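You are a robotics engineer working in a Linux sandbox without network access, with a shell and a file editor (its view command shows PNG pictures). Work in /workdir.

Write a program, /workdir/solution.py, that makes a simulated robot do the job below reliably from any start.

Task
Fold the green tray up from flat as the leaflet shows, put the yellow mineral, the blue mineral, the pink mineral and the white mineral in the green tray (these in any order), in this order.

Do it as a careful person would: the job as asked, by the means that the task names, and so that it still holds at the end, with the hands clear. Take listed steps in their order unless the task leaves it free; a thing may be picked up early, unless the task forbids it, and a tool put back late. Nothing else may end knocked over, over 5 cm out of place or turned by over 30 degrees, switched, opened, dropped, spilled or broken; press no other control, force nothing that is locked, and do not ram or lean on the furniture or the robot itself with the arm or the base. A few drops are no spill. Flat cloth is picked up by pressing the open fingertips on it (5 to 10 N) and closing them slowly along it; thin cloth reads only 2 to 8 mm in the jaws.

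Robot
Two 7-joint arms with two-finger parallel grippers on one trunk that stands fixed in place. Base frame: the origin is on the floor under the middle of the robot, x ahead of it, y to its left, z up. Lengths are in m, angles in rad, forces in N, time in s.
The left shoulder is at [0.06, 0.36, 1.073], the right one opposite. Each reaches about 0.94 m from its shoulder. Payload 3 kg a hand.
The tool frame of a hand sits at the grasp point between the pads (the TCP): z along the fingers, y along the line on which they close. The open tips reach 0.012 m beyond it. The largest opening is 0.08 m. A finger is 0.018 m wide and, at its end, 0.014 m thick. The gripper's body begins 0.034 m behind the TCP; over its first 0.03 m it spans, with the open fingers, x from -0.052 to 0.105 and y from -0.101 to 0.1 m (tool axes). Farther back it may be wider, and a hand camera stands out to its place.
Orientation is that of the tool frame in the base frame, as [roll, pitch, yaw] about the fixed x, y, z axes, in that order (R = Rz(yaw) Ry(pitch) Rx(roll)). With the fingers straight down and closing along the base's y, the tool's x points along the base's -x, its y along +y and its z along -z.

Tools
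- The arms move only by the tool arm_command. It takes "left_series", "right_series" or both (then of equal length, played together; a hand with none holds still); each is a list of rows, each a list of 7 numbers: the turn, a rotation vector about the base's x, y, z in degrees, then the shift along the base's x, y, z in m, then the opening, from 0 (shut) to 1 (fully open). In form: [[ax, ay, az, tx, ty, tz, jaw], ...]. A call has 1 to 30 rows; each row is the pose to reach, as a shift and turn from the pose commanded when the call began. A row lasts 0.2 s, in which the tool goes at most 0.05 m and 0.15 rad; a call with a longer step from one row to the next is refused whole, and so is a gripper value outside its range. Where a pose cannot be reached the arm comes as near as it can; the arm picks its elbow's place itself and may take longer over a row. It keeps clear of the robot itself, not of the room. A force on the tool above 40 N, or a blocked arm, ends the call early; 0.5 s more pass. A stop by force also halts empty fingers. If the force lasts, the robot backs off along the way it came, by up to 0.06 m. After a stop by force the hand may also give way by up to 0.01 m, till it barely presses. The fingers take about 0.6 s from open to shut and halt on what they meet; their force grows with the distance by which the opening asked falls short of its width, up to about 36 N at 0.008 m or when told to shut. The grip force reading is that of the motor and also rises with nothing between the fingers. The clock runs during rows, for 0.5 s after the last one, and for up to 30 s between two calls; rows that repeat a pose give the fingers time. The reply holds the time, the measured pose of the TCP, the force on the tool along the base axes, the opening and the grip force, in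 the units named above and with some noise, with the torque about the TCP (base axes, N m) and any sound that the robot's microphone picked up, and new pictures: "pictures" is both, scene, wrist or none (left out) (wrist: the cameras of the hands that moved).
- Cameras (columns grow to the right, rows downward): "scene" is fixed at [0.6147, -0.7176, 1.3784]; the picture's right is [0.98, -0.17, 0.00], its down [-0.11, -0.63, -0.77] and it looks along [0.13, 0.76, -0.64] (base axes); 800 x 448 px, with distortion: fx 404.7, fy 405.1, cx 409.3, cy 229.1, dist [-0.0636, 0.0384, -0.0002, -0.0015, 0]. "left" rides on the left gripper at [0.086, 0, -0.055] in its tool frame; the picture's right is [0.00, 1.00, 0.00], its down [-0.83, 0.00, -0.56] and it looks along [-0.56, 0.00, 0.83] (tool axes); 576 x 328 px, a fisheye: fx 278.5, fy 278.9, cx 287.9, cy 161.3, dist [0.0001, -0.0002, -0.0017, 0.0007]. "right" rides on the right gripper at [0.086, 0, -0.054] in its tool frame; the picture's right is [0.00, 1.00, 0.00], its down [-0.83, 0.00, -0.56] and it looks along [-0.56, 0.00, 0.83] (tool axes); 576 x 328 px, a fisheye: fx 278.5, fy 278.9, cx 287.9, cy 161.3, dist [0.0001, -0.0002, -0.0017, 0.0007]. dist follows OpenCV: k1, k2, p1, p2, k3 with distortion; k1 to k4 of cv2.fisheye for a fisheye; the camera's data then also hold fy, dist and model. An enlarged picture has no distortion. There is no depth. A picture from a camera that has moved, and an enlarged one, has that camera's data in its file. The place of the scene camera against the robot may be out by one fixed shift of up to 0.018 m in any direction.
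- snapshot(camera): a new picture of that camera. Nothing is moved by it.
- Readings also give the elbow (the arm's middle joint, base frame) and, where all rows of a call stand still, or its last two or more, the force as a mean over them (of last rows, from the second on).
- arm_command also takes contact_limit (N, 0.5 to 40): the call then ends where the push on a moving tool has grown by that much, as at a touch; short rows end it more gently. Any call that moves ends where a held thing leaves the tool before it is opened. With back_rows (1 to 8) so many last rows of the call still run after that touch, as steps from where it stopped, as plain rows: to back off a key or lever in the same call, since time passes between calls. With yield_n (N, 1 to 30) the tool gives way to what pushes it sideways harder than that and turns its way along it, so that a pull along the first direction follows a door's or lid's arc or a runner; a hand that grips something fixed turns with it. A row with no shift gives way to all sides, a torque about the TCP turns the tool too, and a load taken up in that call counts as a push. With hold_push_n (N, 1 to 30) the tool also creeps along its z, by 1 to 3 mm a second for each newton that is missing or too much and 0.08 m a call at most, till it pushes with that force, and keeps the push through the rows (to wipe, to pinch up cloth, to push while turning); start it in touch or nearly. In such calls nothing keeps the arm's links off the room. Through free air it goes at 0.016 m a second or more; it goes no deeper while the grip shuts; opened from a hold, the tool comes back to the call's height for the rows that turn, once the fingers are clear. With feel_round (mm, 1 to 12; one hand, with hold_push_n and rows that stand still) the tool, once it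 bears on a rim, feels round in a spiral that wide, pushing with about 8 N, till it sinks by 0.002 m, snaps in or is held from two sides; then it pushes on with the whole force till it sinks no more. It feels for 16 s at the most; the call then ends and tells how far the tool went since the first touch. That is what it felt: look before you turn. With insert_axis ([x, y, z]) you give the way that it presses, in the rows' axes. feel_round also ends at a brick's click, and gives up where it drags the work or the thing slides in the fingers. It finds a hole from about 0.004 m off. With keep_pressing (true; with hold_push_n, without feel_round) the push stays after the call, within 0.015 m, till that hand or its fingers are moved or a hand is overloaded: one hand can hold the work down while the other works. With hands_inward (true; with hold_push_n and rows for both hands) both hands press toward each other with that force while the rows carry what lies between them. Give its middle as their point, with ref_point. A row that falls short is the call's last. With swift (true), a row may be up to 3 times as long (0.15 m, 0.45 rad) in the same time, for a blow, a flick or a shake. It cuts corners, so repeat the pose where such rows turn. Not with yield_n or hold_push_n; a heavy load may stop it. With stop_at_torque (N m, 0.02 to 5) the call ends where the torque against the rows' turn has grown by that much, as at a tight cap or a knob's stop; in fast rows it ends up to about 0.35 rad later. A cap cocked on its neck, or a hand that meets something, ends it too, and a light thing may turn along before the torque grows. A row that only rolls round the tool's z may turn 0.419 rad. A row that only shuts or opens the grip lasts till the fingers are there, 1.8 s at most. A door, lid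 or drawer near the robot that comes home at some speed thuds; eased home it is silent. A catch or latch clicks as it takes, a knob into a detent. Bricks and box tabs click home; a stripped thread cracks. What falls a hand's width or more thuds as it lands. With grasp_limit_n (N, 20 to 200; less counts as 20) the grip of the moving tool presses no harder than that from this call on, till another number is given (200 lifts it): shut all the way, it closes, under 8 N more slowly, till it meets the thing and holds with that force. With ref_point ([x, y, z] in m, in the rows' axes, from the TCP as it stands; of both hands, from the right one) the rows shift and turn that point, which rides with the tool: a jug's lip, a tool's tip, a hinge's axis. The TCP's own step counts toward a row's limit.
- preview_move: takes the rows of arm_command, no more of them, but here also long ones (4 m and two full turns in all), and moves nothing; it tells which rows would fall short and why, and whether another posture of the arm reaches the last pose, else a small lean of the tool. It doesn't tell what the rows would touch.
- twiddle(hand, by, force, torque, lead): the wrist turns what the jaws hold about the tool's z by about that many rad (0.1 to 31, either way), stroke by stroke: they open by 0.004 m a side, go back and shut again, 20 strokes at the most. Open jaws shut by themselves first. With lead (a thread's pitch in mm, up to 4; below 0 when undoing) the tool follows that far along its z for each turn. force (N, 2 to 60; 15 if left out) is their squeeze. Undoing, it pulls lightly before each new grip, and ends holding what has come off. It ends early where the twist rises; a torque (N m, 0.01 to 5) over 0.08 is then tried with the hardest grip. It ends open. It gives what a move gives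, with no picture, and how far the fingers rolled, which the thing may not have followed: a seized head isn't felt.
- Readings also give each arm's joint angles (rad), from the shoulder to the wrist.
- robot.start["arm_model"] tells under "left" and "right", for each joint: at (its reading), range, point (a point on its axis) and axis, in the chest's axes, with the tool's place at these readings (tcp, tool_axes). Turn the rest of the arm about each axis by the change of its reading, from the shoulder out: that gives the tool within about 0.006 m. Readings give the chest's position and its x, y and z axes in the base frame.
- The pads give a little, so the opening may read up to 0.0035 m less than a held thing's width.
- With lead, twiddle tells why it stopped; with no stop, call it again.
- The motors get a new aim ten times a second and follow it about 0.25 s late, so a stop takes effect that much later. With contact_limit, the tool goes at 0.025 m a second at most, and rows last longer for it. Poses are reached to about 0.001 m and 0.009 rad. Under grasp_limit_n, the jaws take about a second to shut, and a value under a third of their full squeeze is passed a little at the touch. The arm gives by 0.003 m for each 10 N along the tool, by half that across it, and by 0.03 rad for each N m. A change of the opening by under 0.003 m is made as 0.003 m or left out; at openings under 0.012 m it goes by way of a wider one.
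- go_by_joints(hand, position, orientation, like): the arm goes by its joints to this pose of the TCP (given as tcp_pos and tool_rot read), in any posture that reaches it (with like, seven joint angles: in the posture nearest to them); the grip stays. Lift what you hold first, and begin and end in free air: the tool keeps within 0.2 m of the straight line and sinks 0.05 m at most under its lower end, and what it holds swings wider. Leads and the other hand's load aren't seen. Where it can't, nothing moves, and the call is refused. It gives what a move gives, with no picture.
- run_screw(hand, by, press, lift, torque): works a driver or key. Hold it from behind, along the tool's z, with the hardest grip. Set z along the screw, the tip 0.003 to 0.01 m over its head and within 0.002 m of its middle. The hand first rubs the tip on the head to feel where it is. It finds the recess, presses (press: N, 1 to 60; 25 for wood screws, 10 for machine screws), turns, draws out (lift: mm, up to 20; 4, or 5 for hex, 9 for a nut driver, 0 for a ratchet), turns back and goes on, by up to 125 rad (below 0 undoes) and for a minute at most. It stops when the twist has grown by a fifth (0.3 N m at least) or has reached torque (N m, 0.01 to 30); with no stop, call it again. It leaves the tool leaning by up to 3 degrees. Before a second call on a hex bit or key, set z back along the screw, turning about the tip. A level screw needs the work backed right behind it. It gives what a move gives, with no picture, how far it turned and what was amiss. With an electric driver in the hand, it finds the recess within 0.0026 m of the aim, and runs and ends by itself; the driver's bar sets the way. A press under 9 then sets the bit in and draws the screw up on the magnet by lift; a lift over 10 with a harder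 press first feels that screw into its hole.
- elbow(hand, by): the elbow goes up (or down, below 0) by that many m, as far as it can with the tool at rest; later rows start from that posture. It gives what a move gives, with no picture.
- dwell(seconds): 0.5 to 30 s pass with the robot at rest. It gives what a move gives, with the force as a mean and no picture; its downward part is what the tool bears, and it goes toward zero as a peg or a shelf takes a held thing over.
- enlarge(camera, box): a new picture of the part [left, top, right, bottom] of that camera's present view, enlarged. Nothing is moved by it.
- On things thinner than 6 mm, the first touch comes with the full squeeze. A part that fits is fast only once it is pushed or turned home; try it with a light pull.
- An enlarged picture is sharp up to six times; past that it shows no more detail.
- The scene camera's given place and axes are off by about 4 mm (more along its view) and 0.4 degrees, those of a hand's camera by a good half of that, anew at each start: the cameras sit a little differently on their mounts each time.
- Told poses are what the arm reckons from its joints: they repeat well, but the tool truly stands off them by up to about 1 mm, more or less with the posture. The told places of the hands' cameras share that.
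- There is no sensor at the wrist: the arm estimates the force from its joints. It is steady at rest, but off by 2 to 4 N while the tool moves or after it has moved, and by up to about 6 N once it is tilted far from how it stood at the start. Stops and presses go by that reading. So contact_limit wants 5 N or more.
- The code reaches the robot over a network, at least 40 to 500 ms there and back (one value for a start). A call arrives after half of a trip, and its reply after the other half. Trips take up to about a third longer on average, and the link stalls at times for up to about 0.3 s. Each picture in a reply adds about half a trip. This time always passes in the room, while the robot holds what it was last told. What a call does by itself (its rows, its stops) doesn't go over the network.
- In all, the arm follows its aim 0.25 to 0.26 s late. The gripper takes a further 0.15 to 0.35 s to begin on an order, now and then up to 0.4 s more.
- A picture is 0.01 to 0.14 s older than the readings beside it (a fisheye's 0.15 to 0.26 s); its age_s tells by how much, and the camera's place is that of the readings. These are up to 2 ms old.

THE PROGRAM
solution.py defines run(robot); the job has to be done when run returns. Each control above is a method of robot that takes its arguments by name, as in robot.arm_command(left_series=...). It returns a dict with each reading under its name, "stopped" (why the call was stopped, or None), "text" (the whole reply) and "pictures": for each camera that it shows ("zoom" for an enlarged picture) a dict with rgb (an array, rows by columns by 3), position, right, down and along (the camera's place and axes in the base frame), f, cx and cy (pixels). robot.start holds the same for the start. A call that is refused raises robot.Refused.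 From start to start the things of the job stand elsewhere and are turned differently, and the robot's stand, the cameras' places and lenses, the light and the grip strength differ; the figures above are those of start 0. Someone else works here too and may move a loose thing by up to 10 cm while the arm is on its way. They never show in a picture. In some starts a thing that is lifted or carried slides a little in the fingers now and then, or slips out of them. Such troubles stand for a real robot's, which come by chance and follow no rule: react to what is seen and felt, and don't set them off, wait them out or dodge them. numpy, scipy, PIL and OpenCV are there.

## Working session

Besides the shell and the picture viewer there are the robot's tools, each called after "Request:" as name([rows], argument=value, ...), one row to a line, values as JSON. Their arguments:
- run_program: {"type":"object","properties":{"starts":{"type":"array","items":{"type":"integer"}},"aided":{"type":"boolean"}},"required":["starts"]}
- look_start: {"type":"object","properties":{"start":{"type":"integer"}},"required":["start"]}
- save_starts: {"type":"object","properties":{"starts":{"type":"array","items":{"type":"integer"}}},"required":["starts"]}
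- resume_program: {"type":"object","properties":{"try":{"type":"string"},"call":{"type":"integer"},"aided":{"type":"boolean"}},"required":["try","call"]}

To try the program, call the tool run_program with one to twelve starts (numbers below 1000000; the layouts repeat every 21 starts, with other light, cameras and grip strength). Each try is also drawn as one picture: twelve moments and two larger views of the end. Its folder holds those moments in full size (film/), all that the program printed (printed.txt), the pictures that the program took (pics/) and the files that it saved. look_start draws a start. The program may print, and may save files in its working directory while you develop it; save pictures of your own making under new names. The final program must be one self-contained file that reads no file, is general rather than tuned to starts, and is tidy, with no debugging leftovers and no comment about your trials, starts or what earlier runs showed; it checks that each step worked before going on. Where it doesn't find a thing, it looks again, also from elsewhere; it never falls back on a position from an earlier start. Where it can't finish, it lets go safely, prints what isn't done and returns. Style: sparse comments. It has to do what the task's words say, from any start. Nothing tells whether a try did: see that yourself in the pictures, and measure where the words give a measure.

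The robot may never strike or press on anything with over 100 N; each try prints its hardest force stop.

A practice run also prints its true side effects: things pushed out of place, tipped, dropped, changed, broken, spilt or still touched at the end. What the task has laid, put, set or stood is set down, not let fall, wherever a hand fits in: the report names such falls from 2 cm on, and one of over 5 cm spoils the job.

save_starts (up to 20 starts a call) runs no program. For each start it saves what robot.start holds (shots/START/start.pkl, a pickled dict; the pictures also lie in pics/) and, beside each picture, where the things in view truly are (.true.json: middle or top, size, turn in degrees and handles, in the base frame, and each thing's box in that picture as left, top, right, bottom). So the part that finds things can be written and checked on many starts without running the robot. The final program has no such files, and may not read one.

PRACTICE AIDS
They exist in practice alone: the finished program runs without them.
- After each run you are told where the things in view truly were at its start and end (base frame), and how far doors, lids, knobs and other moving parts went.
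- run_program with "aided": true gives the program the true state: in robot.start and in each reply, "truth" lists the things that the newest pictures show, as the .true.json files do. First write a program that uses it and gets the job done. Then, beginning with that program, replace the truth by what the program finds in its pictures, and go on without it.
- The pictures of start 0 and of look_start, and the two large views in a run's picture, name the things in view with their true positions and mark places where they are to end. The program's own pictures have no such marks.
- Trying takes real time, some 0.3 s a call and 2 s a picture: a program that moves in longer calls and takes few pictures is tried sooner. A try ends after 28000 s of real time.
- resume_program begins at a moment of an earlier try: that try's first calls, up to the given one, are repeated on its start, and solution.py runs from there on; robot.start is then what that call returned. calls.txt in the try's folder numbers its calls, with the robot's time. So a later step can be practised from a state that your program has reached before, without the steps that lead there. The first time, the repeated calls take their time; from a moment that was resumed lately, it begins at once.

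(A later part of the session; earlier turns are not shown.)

```bash
cd /workdir; ls; ls dev tmp runs; cat dev/lib.py; cat dev/e1.py
```

```text
__pycache__
dev
pics
runs
shots
solution.py
start0
tmp
dev:
cam.py
e1.py
kin.py
lib.py
mk.sh

runs:
002_start14
003_start0
004_start14
005_start14
006_start0
007_start7
008_start8
009_start8
010_start8
011_start7
012_start16
013_start16
014_start16
015_start16
016_start16

tmp:
k1.py
m1.png
m2.png
mont.py
ortho.py
import numpy as np, cv2, json
from scipy.spatial.transform import Rotation as Rot
np.set_printoptions(precision=4,suppress=True,linewidth=200)
DOWN=np.diag([-1.,1.,-1.])
def rot(ax,deg):
    v={'x':[1,0,0],'y':[0,1,0],'z':[0,0,1]}[ax] if isinstance(ax,str) else ax
    v=np.array(v,float)
    return Rot.from_rotvec(v/np.linalg.norm(v)*np.radians(deg)).as_matrix()
class Abort(Exception): pass
class Pose:
    def __init__(s,p,R,jaw): s.p=np.array(p,float); s.R=np.array(R,float); s.jaw=float(jaw)
    def but(s,p=None,R=None,jaw=None,d=(0,0,0)):
        return Pose((s.p if p is None else np.array(p,float))+np.array(d),s.R if R is None else R,s.jaw if jaw is None else jaw)
def between(a,b,t):
    rv=Rot.from_matrix(b.R@a.R.T).as_rotvec()
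    return Pose(a.p+(b.p-a.p)*t,Rot.from_rotvec(rv*t).as_matrix()@a.R,a.jaw+(b.jaw-a.jaw)*t)
def steps(a,b,v,w):
    return max(1,int(np.ceil(max(np.linalg.norm(b.p-a.p)/v,np.linalg.norm(Rot.from_matrix(b.R@a.R.T).as_rotvec())/w)-1e-6)))
class Bot:
    def __init__(s,robot):
        s.r=robot; s.last=robot.start; s.cmd={}
        for h in ('left','right'): s.cmd[h]=s.meas(h)
        s.truth={}
        s.upd(robot.start)
    def upd(s,r):
        for t in r.get('truth') or []: s.truth[t['name'].replace('green tray','').strip() or 'tray']=t
    def meas(s,h):
        r=s.last
        return Pose(r[h+'_tcp_pos'],Rot.from_euler('xyz',r[h+'_tool_rot']).as_matrix(),np.clip(r[h+'_finger_gap']/0.08,0,1))
    def force(s,h): return np.array(s.last[h+'_wrist_force'])
    def rows(s,h,L):
        c=s.cmd[h]
        return [[*map(float,np.degrees(Rot.from_matrix(q.R@c.R.T).as_rotvec())),*map(float,q.p-c.p),float(np.clip(q.jaw,0,1))] for q in L]
    def plan(s,W,v,w):
        n=len(next(iter(W.values()))); cur={h:s.cmd[h] for h in W}; out={h:[] for h in W}
        for i in range(n):
            k=max(steps(cur[h],W[h][i],v,w) for h in W)
            for h in W:
                out[h]+=[between(cur[h],W[h][i],(j+1)/k) for j in range(k)]; cur[h]=W[h][i]
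        return out
    def go(s,left=None,right=None,v=0.04,w=0.14,tag=None,**kw):
        W={h:(x if isinstance(x,list) else [x]) for h,x in (('left',left),('right',right)) if x is not None}
        out=s.plan(W,v,w); n=len(next(iter(out.values())))
        for i in range(0,n,30):
            k=dict(kw)
            if i+30<n: k.pop('pictures',None)
            r=s.r.arm_command(**{h+'_series':s.rows(h,out[h][i:i+30]) for h in W},**k)
            s.last=r; s.upd(r)
            for h in W:
                s.cmd[h]=out[h][i:i+30][-1]
                if r['stopped'] or 'hold_push_n' in kw or 'yield_n' in kw: s.cmd[h]=s.meas(h).but(jaw=s.cmd[h].jaw)
            if 'out of reach' in r['text'] or (r['stopped'] and 'contact_limit' not in kw):
                s.report('ABORT '+str(tag),W); print(s.angles()); raise Abort()
            if r['stopped']: break
        if tag: s.report(tag,W)
        return r
    def preview(s,left=None,right=None):
        W={h:(x if isinstance(x,list) else [x]) for h,x in (('left',left),('right',right)) if x is not None}
        r=s.r.preview_move(**{h+'_series':s.rows(h,W[h]) for h in W}); return r['text']
    def report(s,tag,W=('left','right')):
        r=s.last; o=f"[{tag}] t={r['time']:.1f}"
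        for h in W:
            m=s.meas(h); c=s.cmd[h]
            o+=f" {h[0].upper()} e={np.round((m.p-c.p)*1000,1)} {np.degrees(np.linalg.norm(Rot.from_matrix(m.R@c.R.T).as_rotvec())):.1f}deg F={s.force(h)} g={r[h+'_finger_gap']}"
        if r['stopped']: o+=' STOP:'+str(r['stopped'])[:75]
        keys=[l for l in r['text'].split('\n') if not l.startswith(('time','left_','right_','chest','left joints','right joints','stopped'))]
        if keys: o+=' | '+' / '.join(keys)[:300]
        print(o)
    def angles(s,only=None):
        ab={'front wall':'F','back wall':'B','left front ear':'LFe','right front ear':'RFe','left back ear':'LBe','right back ear':'RBe','left outer wall':'Lo','left wall top':'Lt','left inner wall':'Li','right outer wall':'Ro','right wall top':'Rt','right inner wall':'Ri'}
        t=s.truth['tray']
        return ' '.join(f"{a}={s.truth[n]['now']:.1f}" for n,a in ab.items() if n in s.truth and (abs(s.truth[n]['now'])>0.15 if only is None else a in only.split()))+f" tray={t['centre']} yaw={t['yaw']} tilt={t['tilt']}"
    def zoom(s,c,half=0.15,cam='scene'):
        if not hasattr(s,'scene'): s.scene=(s.r.start.get('pictures') or {}).get('scene') or s.r.snapshot(camera='scene')['pictures']['scene']
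        p=s.scene
        d=np.array(c)-p['position']; z=d@p['along']
        x=p['cx']+p['f']*(d@p['right'])/z; y=p['cy']+p['f']*(d@p['down'])/z; hh=p['f']*half/z
        r=s.r.enlarge(camera=cam,box=[int(max(0,x-hh*1.78)),int(max(0,y-hh)),int(min(800,x+hh*1.78)),int(min(448,y+hh))]); s.upd(r); return r
class Frame:
    def __init__(s,c,yaw): s.c=np.array(c,float); s.yaw=yaw; s.R=rot('z',yaw)
    def P(s,u,v,z): return s.c+s.R@np.array([u,v,z])
    def inv(s,p): return s.R.T@(np.array(p)-s.c)
    def tip(s,p,R,jaw,off=(0,0,0.012)):
        Rw=s.R@R
        return Pose(s.P(*p)-Rw@np.array(off),Rw,jaw)
def true_frame(b):
    t=b.truth['tray']; yaw=t['yaw']+90
    if 'left inner wall' in b.truth and 'right inner wall' in b.truth and b.truth['left outer wall']['now']==0 and b.truth['right outer wall']['now']==0:
        d=np.array(b.truth['left inner wall']['centre'])-b.truth['right inner wall']['centre']; yaw=np.degrees(np.arctan2(-d[0],d[1]))
    return Frame([t['centre'][0],t['centre'][1],0.74],yaw)

def run(robot):
    b=Bot(robot)
    try: job(robot,b)
    except Abort: robot.snapshot(camera='scene')
def job(robot,b):
    T=true_frame(b); print(T.c,T.yaw)
    b.go(right=b.cmd['right'].but(d=(0,0,0.05)),left=b.cmd['left'].but(d=(-0.03,0.03,0.08)))
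    b.go(right=T.tip((0.0,-0.3,0.2),DOWN,1),left=T.tip((-0.1,0,0.12),rot('z',-90)@DOWN,1))
    def W(phi,g,r=0.038,du=0,dz=0):
        A=np.radians(phi); return T.tip((-0.0615-r*np.cos(A)+du,0,0.0015+r*np.sin(A)+dz),rot('y',phi-90)@rot('z',-90)@DOWN,g/0.08,(0,0,0))
    b.go(left=W(65,0.036,r=0.07,du=-0.025)); b.go(left=[W(65,0.036,r=0.04,du=-0.025),W(65,0.036,r=0.027,du=-0.016)],v=0.008,tag='in',pictures='wrist'); print(b.angles())
    b.go(left=[W(65,0.022,r=0.027,du=-0.016)]*3+[W(65,0.022,r=0.024,du=-0.012)],tag='c1'); print(b.angles())
    b.go(left=[W(65,0.012,r=0.024,du=-0.012)]*3+[W(65,0.012,r=0.022,du=-0.004)],tag='c2'); print(b.angles())
    b.go(left=[W(65,0.0,r=0.022,du=-0.004)]*4+[W(65,0,r=0.022)],tag='c3',pictures='wrist'); print(b.angles())
    for top,r in ((90,0.022),(110,0.028),(124,0.035),(124,0.035)):
        if top>90:
            T=true_frame(b); a0=max(65,b.truth['front wall']['now'])
            b.go(left=W(a0,0.04,r=0.06));b.go(left=W(a0,0.04,r=r+0.002),v=0.01)
            b.go(left=[W(a0,g,r=r+0.002) for g in (0.03,0.02,0.01,0,0,0)],tag='shut'); print(b.angles())
        else: a0=65
        b.go(left=[W(a,0,r=r) for a in np.arange(a0+2,top+1,3)]+[W(top,0,r=r)]*3,tag=f'top{top}',pictures='wrist'); print(b.angles(),b.last['left_ft_torque'])
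        robot.dwell(seconds=1)
        b.go(left=[W(a,0,r=r) for a in np.arange(top,70,-4)]); 
        b.go(left=[b.cmd['left'].but(jaw=j) for j in (0.2,0.4,0.5,0.5)]); 
        b.go(left=W(70,0.04,r=0.08)); print('->',b.angles())
    robot.dwell(seconds=20)
    b.zoom(T.P(-0.06,0,0.02),0.12); print(b.angles())
```

View /workdir/start0/pics/000_scene.png

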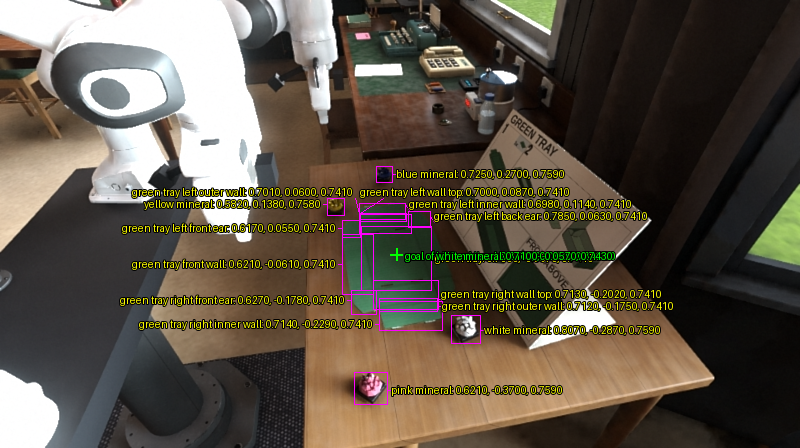

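```bash
cd /workdir; ls runs/*/pics | head -150; cat dev/kin.py dev/cam.py; cat tmp/mont.py
```

```text
runs/002_start14/pics:
000_left.json
000_left.png
000_right.json
000_right.png
000_scene.json
000_scene.png
001_zoom.json
001_zoom.png
002_zoom.json
002_zoom.png
003_zoom.json
003_zoom.png
004_zoom.json
004_zoom.png
005_zoom.json
005_zoom.png
006_zoom.json
006_zoom.png
007_zoom.json
007_zoom.png

runs/003_start0/pics:
000_left.json
000_left.png
000_right.json
000_right.png
000_scene.json
000_scene.png
002_zoom.json
002_zoom.png
003_zoom.json
003_zoom.png
012_left.json
012_left.png
014_zoom.json
014_zoom.png
016_zoom.json
016_zoom.png
019_zoom.json
019_zoom.png
021_zoom.json
021_zoom.png
024_zoom.json
024_zoom.png
026_zoom.json
026_zoom.png

runs/004_start14/pics:
000_left.json
000_left.png
000_right.json
000_right.png
000_scene.json
000_scene.png
008_left.json
008_left.png
013_zoom.json
013_zoom.png
018_zoom.json
018_zoom.png
023_zoom.json
023_zoom.png
025_zoom.json
025_zoom.png
028_zoom.json
028_zoom.png

runs/005_start14/pics:
000_left.json
000_left.png
000_right.json
000_right.png
000_scene.json
000_scene.png
003_right.json
003_right.png
012_right.json
012_right.png
016_right.json
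016_right.png
017_right.json
017_right.png
018_right.json
018_right.png
018_scene.json
018_scene.png
021_zoom.json
021_zoom.png

runs/006_start0/pics:
000_left.json
000_left.png
000_right.json
000_right.png
000_scene.json
000_scene.png
005_right.json
005_right.png
007_right.json
007_right.png
011_right.json
011_right.png
012_right.json
012_right.png
017_zoom.json
017_zoom.png

runs/007_start7/pics:
000_left.json
000_left.png
000_right.json
000_right.png
000_scene.json
000_scene.png
031_left.json
031_left.png
031_scene.json
031_scene.png
034_zoom.json
034_zoom.png

runs/008_start8/pics:
000_left.json
000_left.png
000_right.json
000_right.png
000_scene.json
000_scene.png
014_left.json
014_left.png
014_scene.json
014_scene.png
017_zoom.json
017_zoom.png

runs/009_start8/pics:
000_left.json
000_left.png
000_right.json
000_right.png
000_scene.json
000_scene.png
005_left.json
005_left.png
015_left.json
015_left.png
015_scene.json
015_scene.png
018_zoom.json
class Arm:
    def __init__(s,model,chest):
        s.at=np.array(model['at']); s.lim=np.array(model['range'])
        s.pt=np.array(model['point'])+chest; s.ax=np.array(model['axis']); s.ax/=np.linalg.norm(s.ax,axis=1)[:,None]
        s.tcp=np.array(model['tcp'])+chest; s.R0=Rot.from_matrix(np.array(model['tool_axes']).T).as_matrix()
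    def fk(s,q):
        Rs=Rot.from_rotvec(s.ax*(np.array(q)-s.at)[:,None]).as_matrix()
        R=np.eye(3); t=np.zeros(3); pts=[]; axs=[]
        for i in range(7):
            pts.append(R@s.pt[i]+t); axs.append(R@s.ax[i])
            t=t+R@(s.pt[i]-Rs[i]@s.pt[i]); R=R@Rs[i]
        return R@s.tcp+t,R@s.R0,np.array(pts),np.array(axs)
    def ik(s,p,R,q0,it=60,pull=0.0):
        q=np.array(q0,float)
        for k in range(it):
            pp,RR,pts,axs=s.fk(q)
            e=np.r_[p-pp,0.3*Rot.from_matrix(R@RR.T).as_rotvec()]
            if np.linalg.norm(e)<2e-4 and (pull==0 or k>it//2): break
            J=np.vstack([np.cross(axs,pp-pts).T,0.3*axs.T])
            Ji=J.T@np.linalg.inv(J@J.T+1e-4*np.eye(6)); dq=Ji@e
            if pull and k<=it//2:
                m=np.minimum(q-s.lim[:,0],s.lim[:,1]-q); g=np.sign(s.lim.mean(1)-q)*np.exp(-m/0.3)
                dq+=pull*(np.eye(7)-Ji@J)@g
            q=np.clip(q+dq*min(1,0.3/(np.abs(dq).max()+1e-9)),s.lim[:,0],s.lim[:,1])
        return q,np.linalg.norm(e)
    def margin(s,q): return np.minimum(q-s.lim[:,0],s.lim[:,1]-q)
def project(pic,P):
    d=np.asarray(P,float)-pic['position']
    x,y,z=d@pic['right'],d@pic['down'],d@pic['along']
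    k=pic.get('dist'); model=pic.get('model')
    if model=='fisheye':
        r=np.hypot(x,y)+1e-12; t=np.arctan2(r,z); t2=t*t
        s=t*(1+t2*(k[0]+t2*(k[1]+t2*(k[2]+t2*k[3]))))/r
        a,b=x*s,y*s; ok=t<1.12
    else:
        ok=z>0.02; z=np.where(ok,z,1.); a,b=x/z,y/z; r2=a*a+b*b; ok=ok&(r2<2.0)
        if k is not None and model=='radial':
            s=1+r2*(k[0]+r2*(k[1]+r2*k[4]))
            a,b=a*s+2*k[2]*a*b+k[3]*(r2+2*a*a),b*s+k[2]*(r2+2*b*b)+2*k[3]*a*b
    u=pic['cx']+pic['f']*a; v=pic['cy']+pic.get('fy',pic['f'])*b
    h,w=pic['rgb'].shape[:2]
    return u,v,ok&(u>=0)&(v>=0)&(u<=w-1)&(v<=h-1)
def sample(pic,P,img=None):
    u,v,ok=project(pic,P)
    out=cv2.remap(pic['rgb'] if img is None else img,u.astype(np.float32),v.astype(np.float32),cv2.INTER_LINEAR)
    return out,ok
import cv2,numpy as np,sys
def mont(files,cols,out,scale=1.0):
    ims=[cv2.imread(f) for f in files]
    ims=[cv2.resize(i,None,fx=scale,fy=scale,interpolation=cv2.INTER_AREA if scale<1 else cv2.INTER_CUBIC) for i in ims]
    h=max(i.shape[0] for i in ims);w=max(i.shape[1] for i in ims)
    rows=(len(ims)+cols-1)//cols
    M=np.zeros((rows*h,cols*w,3),np.uint8)
    for k,i in enumerate(ims):
        M[k//cols*h:k//cols*h+i.shape[0],k%cols*w:k%cols*w+i.shape[1]]=i
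        cv2.putText(M,'/'.join(files[k].split('/')[-3:]).replace('pics/',''),(k%cols*w+4,k//cols*h+14),0,0.45,(0,255,255),1)
    cv2.imwrite(out,M)
if __name__=='__main__':
    mont(sys.argv[4:],int(sys.argv[2]),sys.argv[1],float(sys.argv[3]))
```

```bash
cd /workdir; cat shots/0/pics/000_scene.true.json | python3 -c "
import json,sys
d=json.load(sys.stdin)
for t in (d if isinstance(d,list) else d.get('things',d)): print(t)
"; cat runs/016_start16/printed.txt
```

```text
{'name': 'green tray', 'centre': [0.706, -0.057, 0.741], 'size': [0.186, 0.123, 0.003], 'yaw': -87.0, 'tilt': 0, 'foot_top_z': [0.74, 0.743], 'box': [361, 226, 431, 290]}
{'name': 'yellow mineral', 'centre': [0.582, 0.138, 0.758], 'size': [0.039, 0.039, 0.036], 'yaw': -100.0, 'tilt': 0, 'foot_top_z': [0.74, 0.776], 'box': [327, 198, 344, 215]}
{'name': 'green tray inside', 'top': [0.71, -0.057, 0.743], 'size': [0.142, 0.096], 'yaw': -87.0}
{'name': 'blue mineral', 'centre': [0.725, 0.27, 0.759], 'size': [0.039, 0.039, 0.038], 'yaw': -111.0, 'tilt': 0, 'foot_top_z': [0.74, 0.778], 'box': [376, 166, 392, 182]}
{'name': 'pink mineral', 'centre': [0.621, -0.37, 0.759], 'size': [0.038, 0.039, 0.038], 'yaw': -134.0, 'tilt': 0, 'foot_top_z': [0.74, 0.778], 'box': [354, 372, 387, 404]}
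{'name': 'white mineral', 'centre': [0.807, -0.287, 0.759], 'size': [0.039, 0.038, 0.037], 'yaw': -75.0, 'tilt': 0, 'foot_top_z': [0.74, 0.777], 'box': [451, 315, 480, 343]}
{'name': 'green tray left front ear', 'centre': [0.617, 0.055, 0.741], 'handles': [[0.62, 0.078, 0.741]], 'moves': 'turns', 'axis': [1.0, 0.05, 0.0], 'pivot': [0.616, 0.028, 0.741], 'now': 0.0, 'shut_open': [90.0, 0.0], 'box': [342, 220, 360, 237]}
{'name': 'green tray left inner wall', 'centre': [0.698, 0.114, 0.741], 'handles': [[0.698, 0.13, 0.741]], 'moves': 'turns', 'axis': [1.0, 0.05, 0.0], 'pivot': [0.7, 0.09, 0.741], 'now': 0.0, 'shut_open': [90.0, 0.0], 'box': [359, 203, 405, 219]}
{'name': 'green tray left wall top', 'centre': [0.7, 0.087, 0.741], 'moves': 'turns', 'axis': [1.0, 0.05, 0.0], 'pivot': [0.7, 0.084, 0.741], 'now': 0.0, 'shut_open': [90.0, 0.0], 'box': [360, 213, 406, 221]}
{'name': 'green tray left outer wall', 'centre': [0.701, 0.06, 0.741], 'moves': 'turns', 'axis': [1.0, 0.05, 0.0], 'pivot': [0.702, 0.036, 0.741], 'now': 0.0, 'shut_open': [90.0, 0.0], 'box': [359, 214, 411, 233]}
{'name': 'green tray right front ear', 'centre': [0.627, -0.178, 0.741], 'handles': [[0.632, -0.2, 0.741]], 'moves': 'turns', 'axis': [-1.0, -0.05, 0.0], 'pivot': [0.624, -0.151, 0.741], 'now': 0.0, 'shut_open': [90.0, 0.0], 'box': [351, 290, 376, 314]}
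{'name': 'green tray left back ear', 'centre': [0.785, 0.063, 0.741], 'handles': [[0.78, 0.085, 0.741]], 'moves': 'turns', 'axis': [1.0, 0.05, 0.0], 'pivot': [0.788, 0.036, 0.741], 'now': 0.0, 'shut_open': [90.0, 0.0], 'box': [408, 211, 430, 227]}
{'name': 'green tray front wall', 'centre': [0.621, -0.061, 0.741], 'moves': 'turns', 'axis': [-0.05, 1.0, 0.0], 'pivot': [0.645, -0.06, 0.741], 'now': 0.0, 'shut_open': [90.0, 0.0], 'box': [342, 234, 373, 294]}
{'name': 'green tray right wall top', 'centre': [0.713, -0.202, 0.741], 'moves': 'turns', 'axis': [-1.0, -0.05, 0.0], 'pivot': [0.713, -0.199, 0.741], 'now': 0.0, 'shut_open': [90.0, 0.0], 'box': [379, 298, 437, 311]}
{'name': 'green tray right inner wall', 'centre': [0.714, -0.229, 0.741], 'handles': [[0.715, -0.245, 0.741]], 'moves': 'turns', 'axis': [-1.0, -0.05, 0.0], 'pivot': [0.713, -0.205, 0.741], 'now': 0.0, 'shut_open': [90.0, 0.0], 'box': [379, 301, 442, 330]}
{'name': 'green tray right outer wall', 'centre': [0.712, -0.175, 0.741], 'moves': 'turns', 'axis': [-1.0, -0.05, 0.0], 'pivot': [0.71, -0.151, 0.741], 'now': 0.0, 'shut_open': [90.0, 0.0], 'box': [373, 280, 438, 309]}
[ 0.573 -0.032  0.74 ] -10.0
[in] t=91.0 L e=[-0.   0.4 -0.7] 0.2deg F=[ 0.4 -0.3  0.1] g=0.0355
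F=29.4 RBe=1.3 Ro=0.8 tray=[0.572, -0.032, 0.741] yaw=-100.0 tilt=0
[c1] t=92.9 L e=[-0.5  0.3 -0.4] 0.2deg F=[-0.7  0.5  0.8] g=0.0216
F=29.4 RBe=1.3 Ro=0.7 tray=[0.581, -0.034, 0.742] yaw=-100.0 tilt=0
[c2] t=94.6 L e=[-1.5 -0.5  3. ] 0.6deg F=[-1.2  2.4  6.6] g=0.0131
F=34.2 B=0.2 RBe=1.3 Ro=0.6 tray=[0.59, -0.036, 0.741] yaw=-100.0 tilt=0
[c3] t=96.7 L e=[ 0.6 -0.7  8.3] 1.2deg F=[-1.   5.2 16.6] g=0.0075
F=47.5 B=0.2 RBe=1.3 Ro=0.6 tray=[0.589, -0.036, 0.742] yaw=-100.0 tilt=0
[top90] t=99.8 L e=[ 4.3 -1.7 13.7] 2.0deg F=[ 1.3  2.1 24.6] g=0.008
F=70.1 B=0.2 RBe=1.3 Ro=0.6 tray=[0.589, -0.036, 0.742] yaw=-100.0 tilt=0 [-0.14, -0.86, -0.03]
-> F=37.5 B=0.3 RBe=1.3 Ro=0.4 tray=[0.601, -0.039, 0.741] yaw=-100.0 tilt=0
[shut] t=111.9 L e=[-0.7  0.6 -0.2] 0.3deg F=[-0.2 -0.3  0. ] g=0.0
F=30.2 B=0.3 RBe=1.3 Ro=0.4 tray=[0.633, -0.045, 0.757] yaw=-101.0 tilt=14
[top110] t=116.2 L e=[-0.7  0.4 -0.3] 0.3deg F=[-1.8  1.2  2.7] g=0.0
F=29.6 B=0.3 RBe=1.3 Ro=0.4 tray=[0.644, -0.048, 0.755] yaw=-101.0 tilt=12 [-0.03, -0.14, -0.11]
-> F=28.9 B=0.3 RBe=1.3 Ro=0.3 tray=[0.64, -0.047, 0.742] yaw=-101.0 tilt=0
[shut] t=129.2 L e=[-0.7  0.2 -0.4] 0.2deg F=[0.6 1.6 0.6] g=0.0
F=28.5 B=0.3 RBe=1.3 Ro=0.3 tray=[0.665, -0.052, 0.748] yaw=-101.0 tilt=6
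[top124] t=134.5 L e=[-0.1  0.5 -0.7] 0.2deg F=[-3.4 -2.5  0.4] g=0.0
F=28.9 B=0.3 RBe=1.3 Ro=0.3 tray=[0.68, -0.054, 0.741] yaw=-101.0 tilt=0 [0.23, -0.08, -0.23]
-> F=28.9 B=0.2 RBe=1.3 tray=[0.671, -0.048, 0.742] yaw=-100.0 tilt=0
[shut] t=147.9 L e=[-0.2  0.5 -0.3] 0.2deg F=[0.2 0.9 0.1] g=0.0
F=28.6 B=0.2 RBe=1.3 tray=[0.697, -0.053, 0.748] yaw=-100.0 tilt=6
[ABORT top124] t=152.7 L e=[-2.1  1.   0.5] 3.2deg F=[-3.  -1.3 -0.1] g=0.0 | left hand out of reach, approached as far as the arm can: row 20 (row 20: the arm is stretched; short by 0.002 m and 0.052 rad)
F=28.9 B=0.2 RBe=1.3 tray=[0.711, -0.054, 0.741] yaw=-99.0 tilt=0
```

```bash
cd /workdir; python3 tmp/mont.py tmp/m1.png 2 0.9 runs/002_start14/pics/00[1-6]_zoom.png
```

```text
(no output)
```

View /workdir/tmp/m1.png

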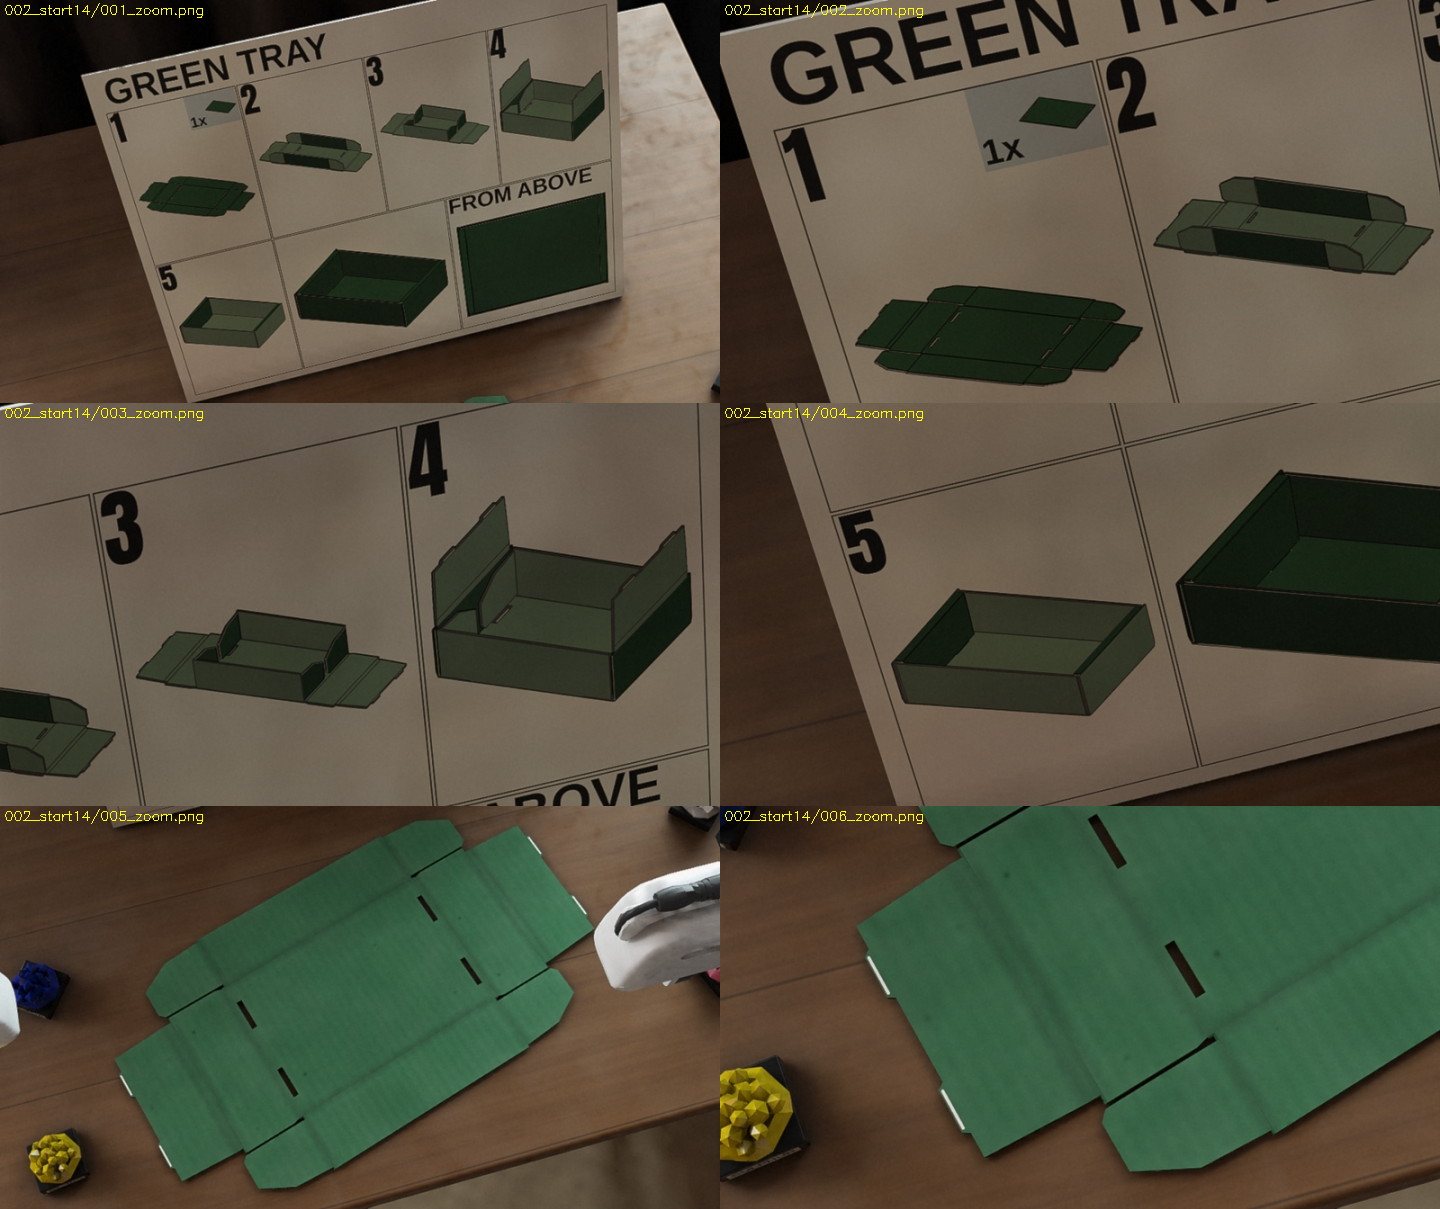

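```bash
cd /workdir; cat runs/013_start16/printed.txt | cut -c1-220; sed -n 1,45p runs/013_start16/calls.txt | cut -c1-200; ls runs/013_start16; cat tmp/k1.py | head -40
```

```text
[ 0.737 -0.031  0.74 ] -4.998572417468452
[press] t=5.5 R e=[0.5 1.2 5.2] 0.4deg F=[-0.9  0.6  9.8] g=0.0797
[slide] t=8.2 R e=[2.6 0.5 5.5] 0.6deg F=[5.6 0.9 5.9] g=0.0801
 tray=[0.672, -0.024, 0.741] yaw=-95.0 tilt=0
[push] t=19.8 L e=[-0.4  0.6  0.3] 0.2deg F=[-0.9 -0.1 -0.8] g=0.0 R e=[ 0.1 -0.3  0.7] 0.2deg F=[ 2.4  2.1 -0.2] g=0.0
 tray=[0.557, -0.026, 0.742] yaw=-90.0 tilt=0
[press] t=29.7 R e=[ 0.1 -0.6  7.1] 0.1deg F=[-5.8  0.  17.9] g=0.0639
[under] t=37.6 L e=[-0.1  0.5  0.3] 0.3deg F=[ 0.4  0.2 -1.5] g=0.0
[-0.097 -0.005] [-2.22, 1.23, -5.64] [0.28, -0.24, 0.65] F=9.9 tray=[0.558, -0.026, 0.742] yaw=-90.0 tilt=0 -> F=1.1 tray=[0.559, -0.026, 0.741] yaw=-90.0 tilt=0
[-0.095  0.005] [-2.03, 0.72, -7.46] [0.64, -0.11, -1.97] F=14.4 RBe=1.5 Ro=1.6 tray=[0.559, -0.026, 0.744] yaw=-91.0 tilt=2 -> F=-0.1 tray=[0.559, -0.026, 0.741] yaw=-90.0 tilt=0
[-0.09   0.012] [-5.12, 1.91, -5.79] [2.46, 0.67, -0.78] F=22.5 RBe=1.4 Ro=1.5 tray=[0.561, -0.026, 0.744] yaw=-91.0 tilt=1 -> F=8.0 tray=[0.561, -0.027, 0.741] yaw=-91.0 tilt=0
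[-0.082  0.02 ] [-4.82, 4.13, -3.51] [2.35, -2.03, -1.77] F=37.8 RBe=1.4 Ro=1.1 tray=[0.563, -0.027, 0.741] yaw=-92.0 tilt=0 -> F=16.4 tray=[0.563, -0.027, 0.741] yaw=-92.0 tilt=0
[-0.072  0.027] [-7.13, 3.63, -3.03] [1.16, 0.74, 0.04] F=47.8 RBe=1.3 Ro=1.0 tray=[0.566, -0.029, 0.741] yaw=-94.0 tilt=0 -> F=22.0 tray=[0.565, -0.029, 0.741] yaw=-94.0 tilt=0
[-0.0615  0.03  ] [-5.25, 2.6, -2.6] [-0.47, 1.96, -1.96] F=56.1 RBe=1.3 Ro=0.9 tray=[0.569, -0.03, 0.741] yaw=-96.0 tilt=0 -> F=26.6 tray=[0.567, -0.03, 0.741] yaw=-96.0 tilt=0
[-0.05  0.03] [-5.68, 3.9, -1.63] [2.1, 1.55, -0.95] F=58.6 RBe=1.3 Ro=0.9 tray=[0.574, -0.032, 0.741] yaw=-100.0 tilt=0 -> F=29.4 tray=[0.573, -0.032, 0.741] yaw=-100.0 tilt=0
[away] t=81.3 L e=[ 0.1 -0.   0.5] 0.2deg F=[ 2.7  1.7 -1.1] g=0.0
F=29.4 RBe=1.3 Ro=0.8 tray=[0.573, -0.032, 0.741] yaw=-100.0 tilt=0
F=29.4 RBe=1.3 Ro=0.8 tray=[0.573, -0.032, 0.741] yaw=-100.0 tilt=0
1 2.5 s arm_command
2 3.9 s arm_command
3 5.5 s arm_command
4 8.2 s arm_command
5 9.6 s arm_command
6 13.4 s arm_command
7 15.3 s arm_command
8 16.6 s arm_command
9 19.8 s arm_command
10 21.3 s arm_command
11 24.4 s arm_command
12 27.9 s arm_command
13 29.7 s arm_command
14 33.8 s arm_command
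15 37.6 s arm_command
16 40.2 s arm_command
17 42.1 s arm_command
18 45.0 s arm_command
19 47.4 s arm_command
20 50.7 s arm_command
21 53.2 s arm_command
22 57.0 s arm_command
23 59.5 s arm_command
24 63.3 s arm_command
25 66.0 s arm_command
26 69.7 s arm_command
27 72.5 s arm_command
28 76.2 s arm_command
29 79.1 s arm_command
30 81.3 s arm_command
31 97.3 s dwell
32 97.5 s enlarge
calls.txt
film
film.png
pics
printed.txt
solution.py
import pickle
exec(open('dev/lib.py').read()); exec(open('dev/kin.py').read())
d=pickle.load(open('shots/0/start.pkl','rb'))
A={h:Arm(d['arm_model'][h],np.array(d['chest position'])) for h in ('left','right')}
print(A['left'].fk([0.435, 0.468, 0.188, 1.887, -0.119, 0.801, 0.73])[0],A['right'].fk([0.04, 0.935, 0.255, 1.539, 0.641, 0.702, -0.361])[0])
rng=np.random.default_rng(0)
def best(h,p,R,n=6):
    a=A[h]; out=[]
    for k in range(n):
        q0=a.at+(rng.normal(size=7)*0.7 if k else 0)
        q,e=a.ik(np.array(p),R,q0,pull=0.5,it=80)
        if e<1e-3: out.append((a.margin(q).min(),q))
    return max(out,key=lambda x:x[0]) if out else (-1,None)
if __name__=='__main__':
  for p in ([0.47,0.05,0.74],[0.6,0.05,0.76],[0.75,0.05,0.76]):
    print(p)
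    for az in range(-180,180,45):   # direction the fingers point to
        o=''
        for tilt in (30,45,60,90):
            for flip in (0,180):
                R=rot('z',az)@rot('y',-tilt)@DOWN@rot('z',flip)
                m,q=best('left',p,R,3); o+=f' t{tilt}{"D" if flip==0 else "U"}:{m:5.2f}'
        print('  az',az,o)
```

```bash
cd /workdir; sed -n '/^def job/,$p' runs/013_start16/solution.py; python3 - <<'E'
import json,glob
for s in range(20):
    d=json.load(open(f'shots/{s}/pics/000_scene.true.json'))
    d=d if isinstance(d,list) else d.get('things',d)
    o=f'{s:2d}'
    for n in ('green tray','yellow mineral','blue mineral','pink mineral','white mineral'):
        t=[x for x in d if x['name']==n]
        if not t:
            for c in ('left','right'):
                dd=json.load(open(f'shots/{s}/pics/000_{c}.true.json')); dd=dd if isinstance(dd,list) else dd.get('things',dd)
                t=t or [x for x in dd if x['name']==n]
        o+=f"  {n[0]} {t[0]['centre'][0]:.3f} {t[0]['centre'][1]:6.3f} {t[0]['yaw']+90:4.0f}" if t else f'  {n[0]} ?'+' '*16
    print(o)
E
```

```text
def job(robot,b):
    T=true_frame(b); print(T.c,T.yaw)
    RL=rot('z',-90)@DOWN; RR=rot('z',90)@DOWN
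    b.go(right=T.tip((0.0,0,0.1),DOWN,1),left=b.cmd['left'].but(d=(-0.1,0.15,0)))
    b.go(right=T.tip((0.0,0,0.012),DOWN,1))
    b.go(right=T.tip((0.0,0,-0.002),DOWN,1),v=0.004,tag='press')
    b.go(right=T.tip((-0.1,0,-0.002),DOWN,1),v=0.01,tag='slide'); print(b.angles())
    b.go(right=T.tip((-0.1,0,0.1),DOWN,1))
    T=true_frame(b)
    def both(T,u,z): return dict(left=T.tip((u,0.172,z),RL,0),right=T.tip((u,-0.172,z),RR,0))
    b.go(**both(T,0.085,0.08)); b.go(**both(T,0.085,0.012)); b.go(**both(T,0.085,0.0005),v=0.005)
    T2=Frame([0.555,-0.03,0.74],0)
    b.go(**both(T2,0.073,0.0005),v=0.012,tag='push'); print(b.angles())
    b.go(**both(T2,0.085,0.09))
    T=true_frame(b)
    assert T.c[0]<0.562
    Rr=rot('x',35)@rot('z',-90)@DOWN
    b.go(left=T.tip((-0.15,0.2,0.12),DOWN,0),right=T.tip((0.015,-0.15,0.12),DOWN,0.8))
    b.go(right=[T.tip((0.015,-0.05,0.06),Rr,0.8),T.tip((0.015,-0.05,0.018),Rr,0.8)])
    b.go(right=T.tip((0.015,-0.05,0.001),Rr,0.8),v=0.004,tag='press')
    Rl=rot('y',-35)@DOWN
    toe=(-0.009,0,0.012)
    b.go(left=[T.tip((-0.15,0.07,0.1),Rl,0,toe),T.tip((-0.15,0.07,0.03),Rl,0,toe)])
    b.go(left=[T.tip((-0.15,0.07,-0.03),Rl,0,toe),T.tip((-0.097,0.07,-0.03),Rl,0,toe)],v=0.008,tag='under')
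    path=np.array([(-0.097,-0.03),(-0.097,-0.015),(-0.097,-0.005),(-0.095,0.005),(-0.090,0.012),(-0.082,0.02),(-0.072,0.027),(-0.0615,0.03),(-0.05,0.03)])
    P=[T.tip((u,0.07,z),Rl,0,toe) for u,z in path]
    for i in range(2,len(P)):
        b.go(left=P[max(0,i-5):i+1]+[P[i]]*3,v=0.006); F=b.last['left_mean force']; on=b.angles()
        j=max(0,i-4)
        b.go(left=P[j:i][::-1]+[P[j]]*3,v=0.01); F2=b.last['left_mean force']
        print(path[i],F,F2,on,'->',b.angles('F'))
    b.go(left=T.tip((-0.15,0.07,0.0),Rl,0,toe),v=0.01,tag='away',pictures='both');print(b.angles())
    robot.dwell(seconds=15)
    b.zoom(T.P(-0.06,0,0.02),0.12); print(b.angles())
 0  g 0.706 -0.057    3  y 0.582  0.138  -10  b 0.725  0.270  -21  p 0.621 -0.370  -44  w 0.807 -0.287   15
 1  g 0.680 -0.069   29  y 0.555  0.264    5  b 0.811  0.196  -33  p 0.612 -0.345   12  w 0.711 -0.302   28
 2  g 0.693 -0.039   36  y 0.628  0.283   35  b 0.854  0.174  -47  p 0.648 -0.350  -15  w 0.752 -0.311   -1
 3  g 0.693 -0.068   14  y 0.687  0.262  -19  b 0.802  0.241  -41  p 0.594 -0.311   13  w 0.756 -0.284   -7
 4  g 0.671 -0.047   26  y 0.561  0.251    3  b 0.685  0.202   -2  p 0.601 -0.291    2  w 0.681 -0.305   28
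 5  g 0.734 -0.029  -11  y 0.587  0.151   33  b 0.892  0.123    5  p 0.600 -0.260  -33  w 0.747 -0.314   51
 6  g 0.673 -0.030  -29  y 0.679  0.297   45  b 0.775  0.282   14  p 0.579 -0.336   -9  w 0.858 -0.262   50
 7  g 0.720 -0.080   -2  y 0.630  0.228    0  b 0.769  0.227  -20  p 0.606 -0.298   29  w 0.748 -0.335   51
 8  g 0.739 -0.075   -3  y 0.639  0.184   24  b 0.716  0.218  -33  p 0.686 -0.375   26  w 0.811 -0.361   40
 9  g 0.693 -0.068   20  y 0.677  0.290  -11  b 0.815  0.245  -11  p 0.656 -0.312  -30  w 0.856 -0.332  -11
10  g 0.697 -0.022  -27  y 0.575  0.138   -5  b 0.763  0.288  -28  p 0.686 -0.285  -26  w 0.680 -0.371   12
11  g 0.728 -0.083   22  y 0.592  0.172  -13  b 0.635  0.266  -31  p 0.610 -0.329  -18  w 0.909 -0.311   42
12  g 0.729 -0.005    9  y 0.659  0.235  -11  b 0.753  0.235  -42  p 0.570 -0.261  -21  w 0.744 -0.278   18
13  g 0.702 -0.057  -29  y 0.580  0.211  -31  b 0.742  0.236  -21  p 0.715 -0.324   -9  w 0.649 -0.312   35
14  g 0.672 -0.039   17  y 0.603  0.219    8  b 0.743  0.212  -35  p 0.615 -0.330   18  w 0.759 -0.366   44
15  g 0.693 -0.070  -23  y 0.690  0.278    8  b 0.765  0.276   -2  p 0.556 -0.346   -6  w 0.829 -0.234   31
16  g 0.737 -0.031   -5  y 0.653  0.224  -28  b 0.816  0.250  -19  p 0.602 -0.316  -24  w 0.791 -0.348  -11
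17  g 0.719 -0.079   32  y 0.692  0.242   16  b 0.806  0.270  -30  p 0.567 -0.253   31  w 0.712 -0.300    0
18  g 0.685 -0.006  -19  y 0.679  0.253   21  b 0.782  0.246  -16  p 0.573 -0.232  -33  w 0.845 -0.282   -2
19  g 0.701 -0.092  -13  y 0.632  0.218   16  b 0.764  0.247  -30  p 0.657 -0.324   11  w 0.915 -0.279    1
```

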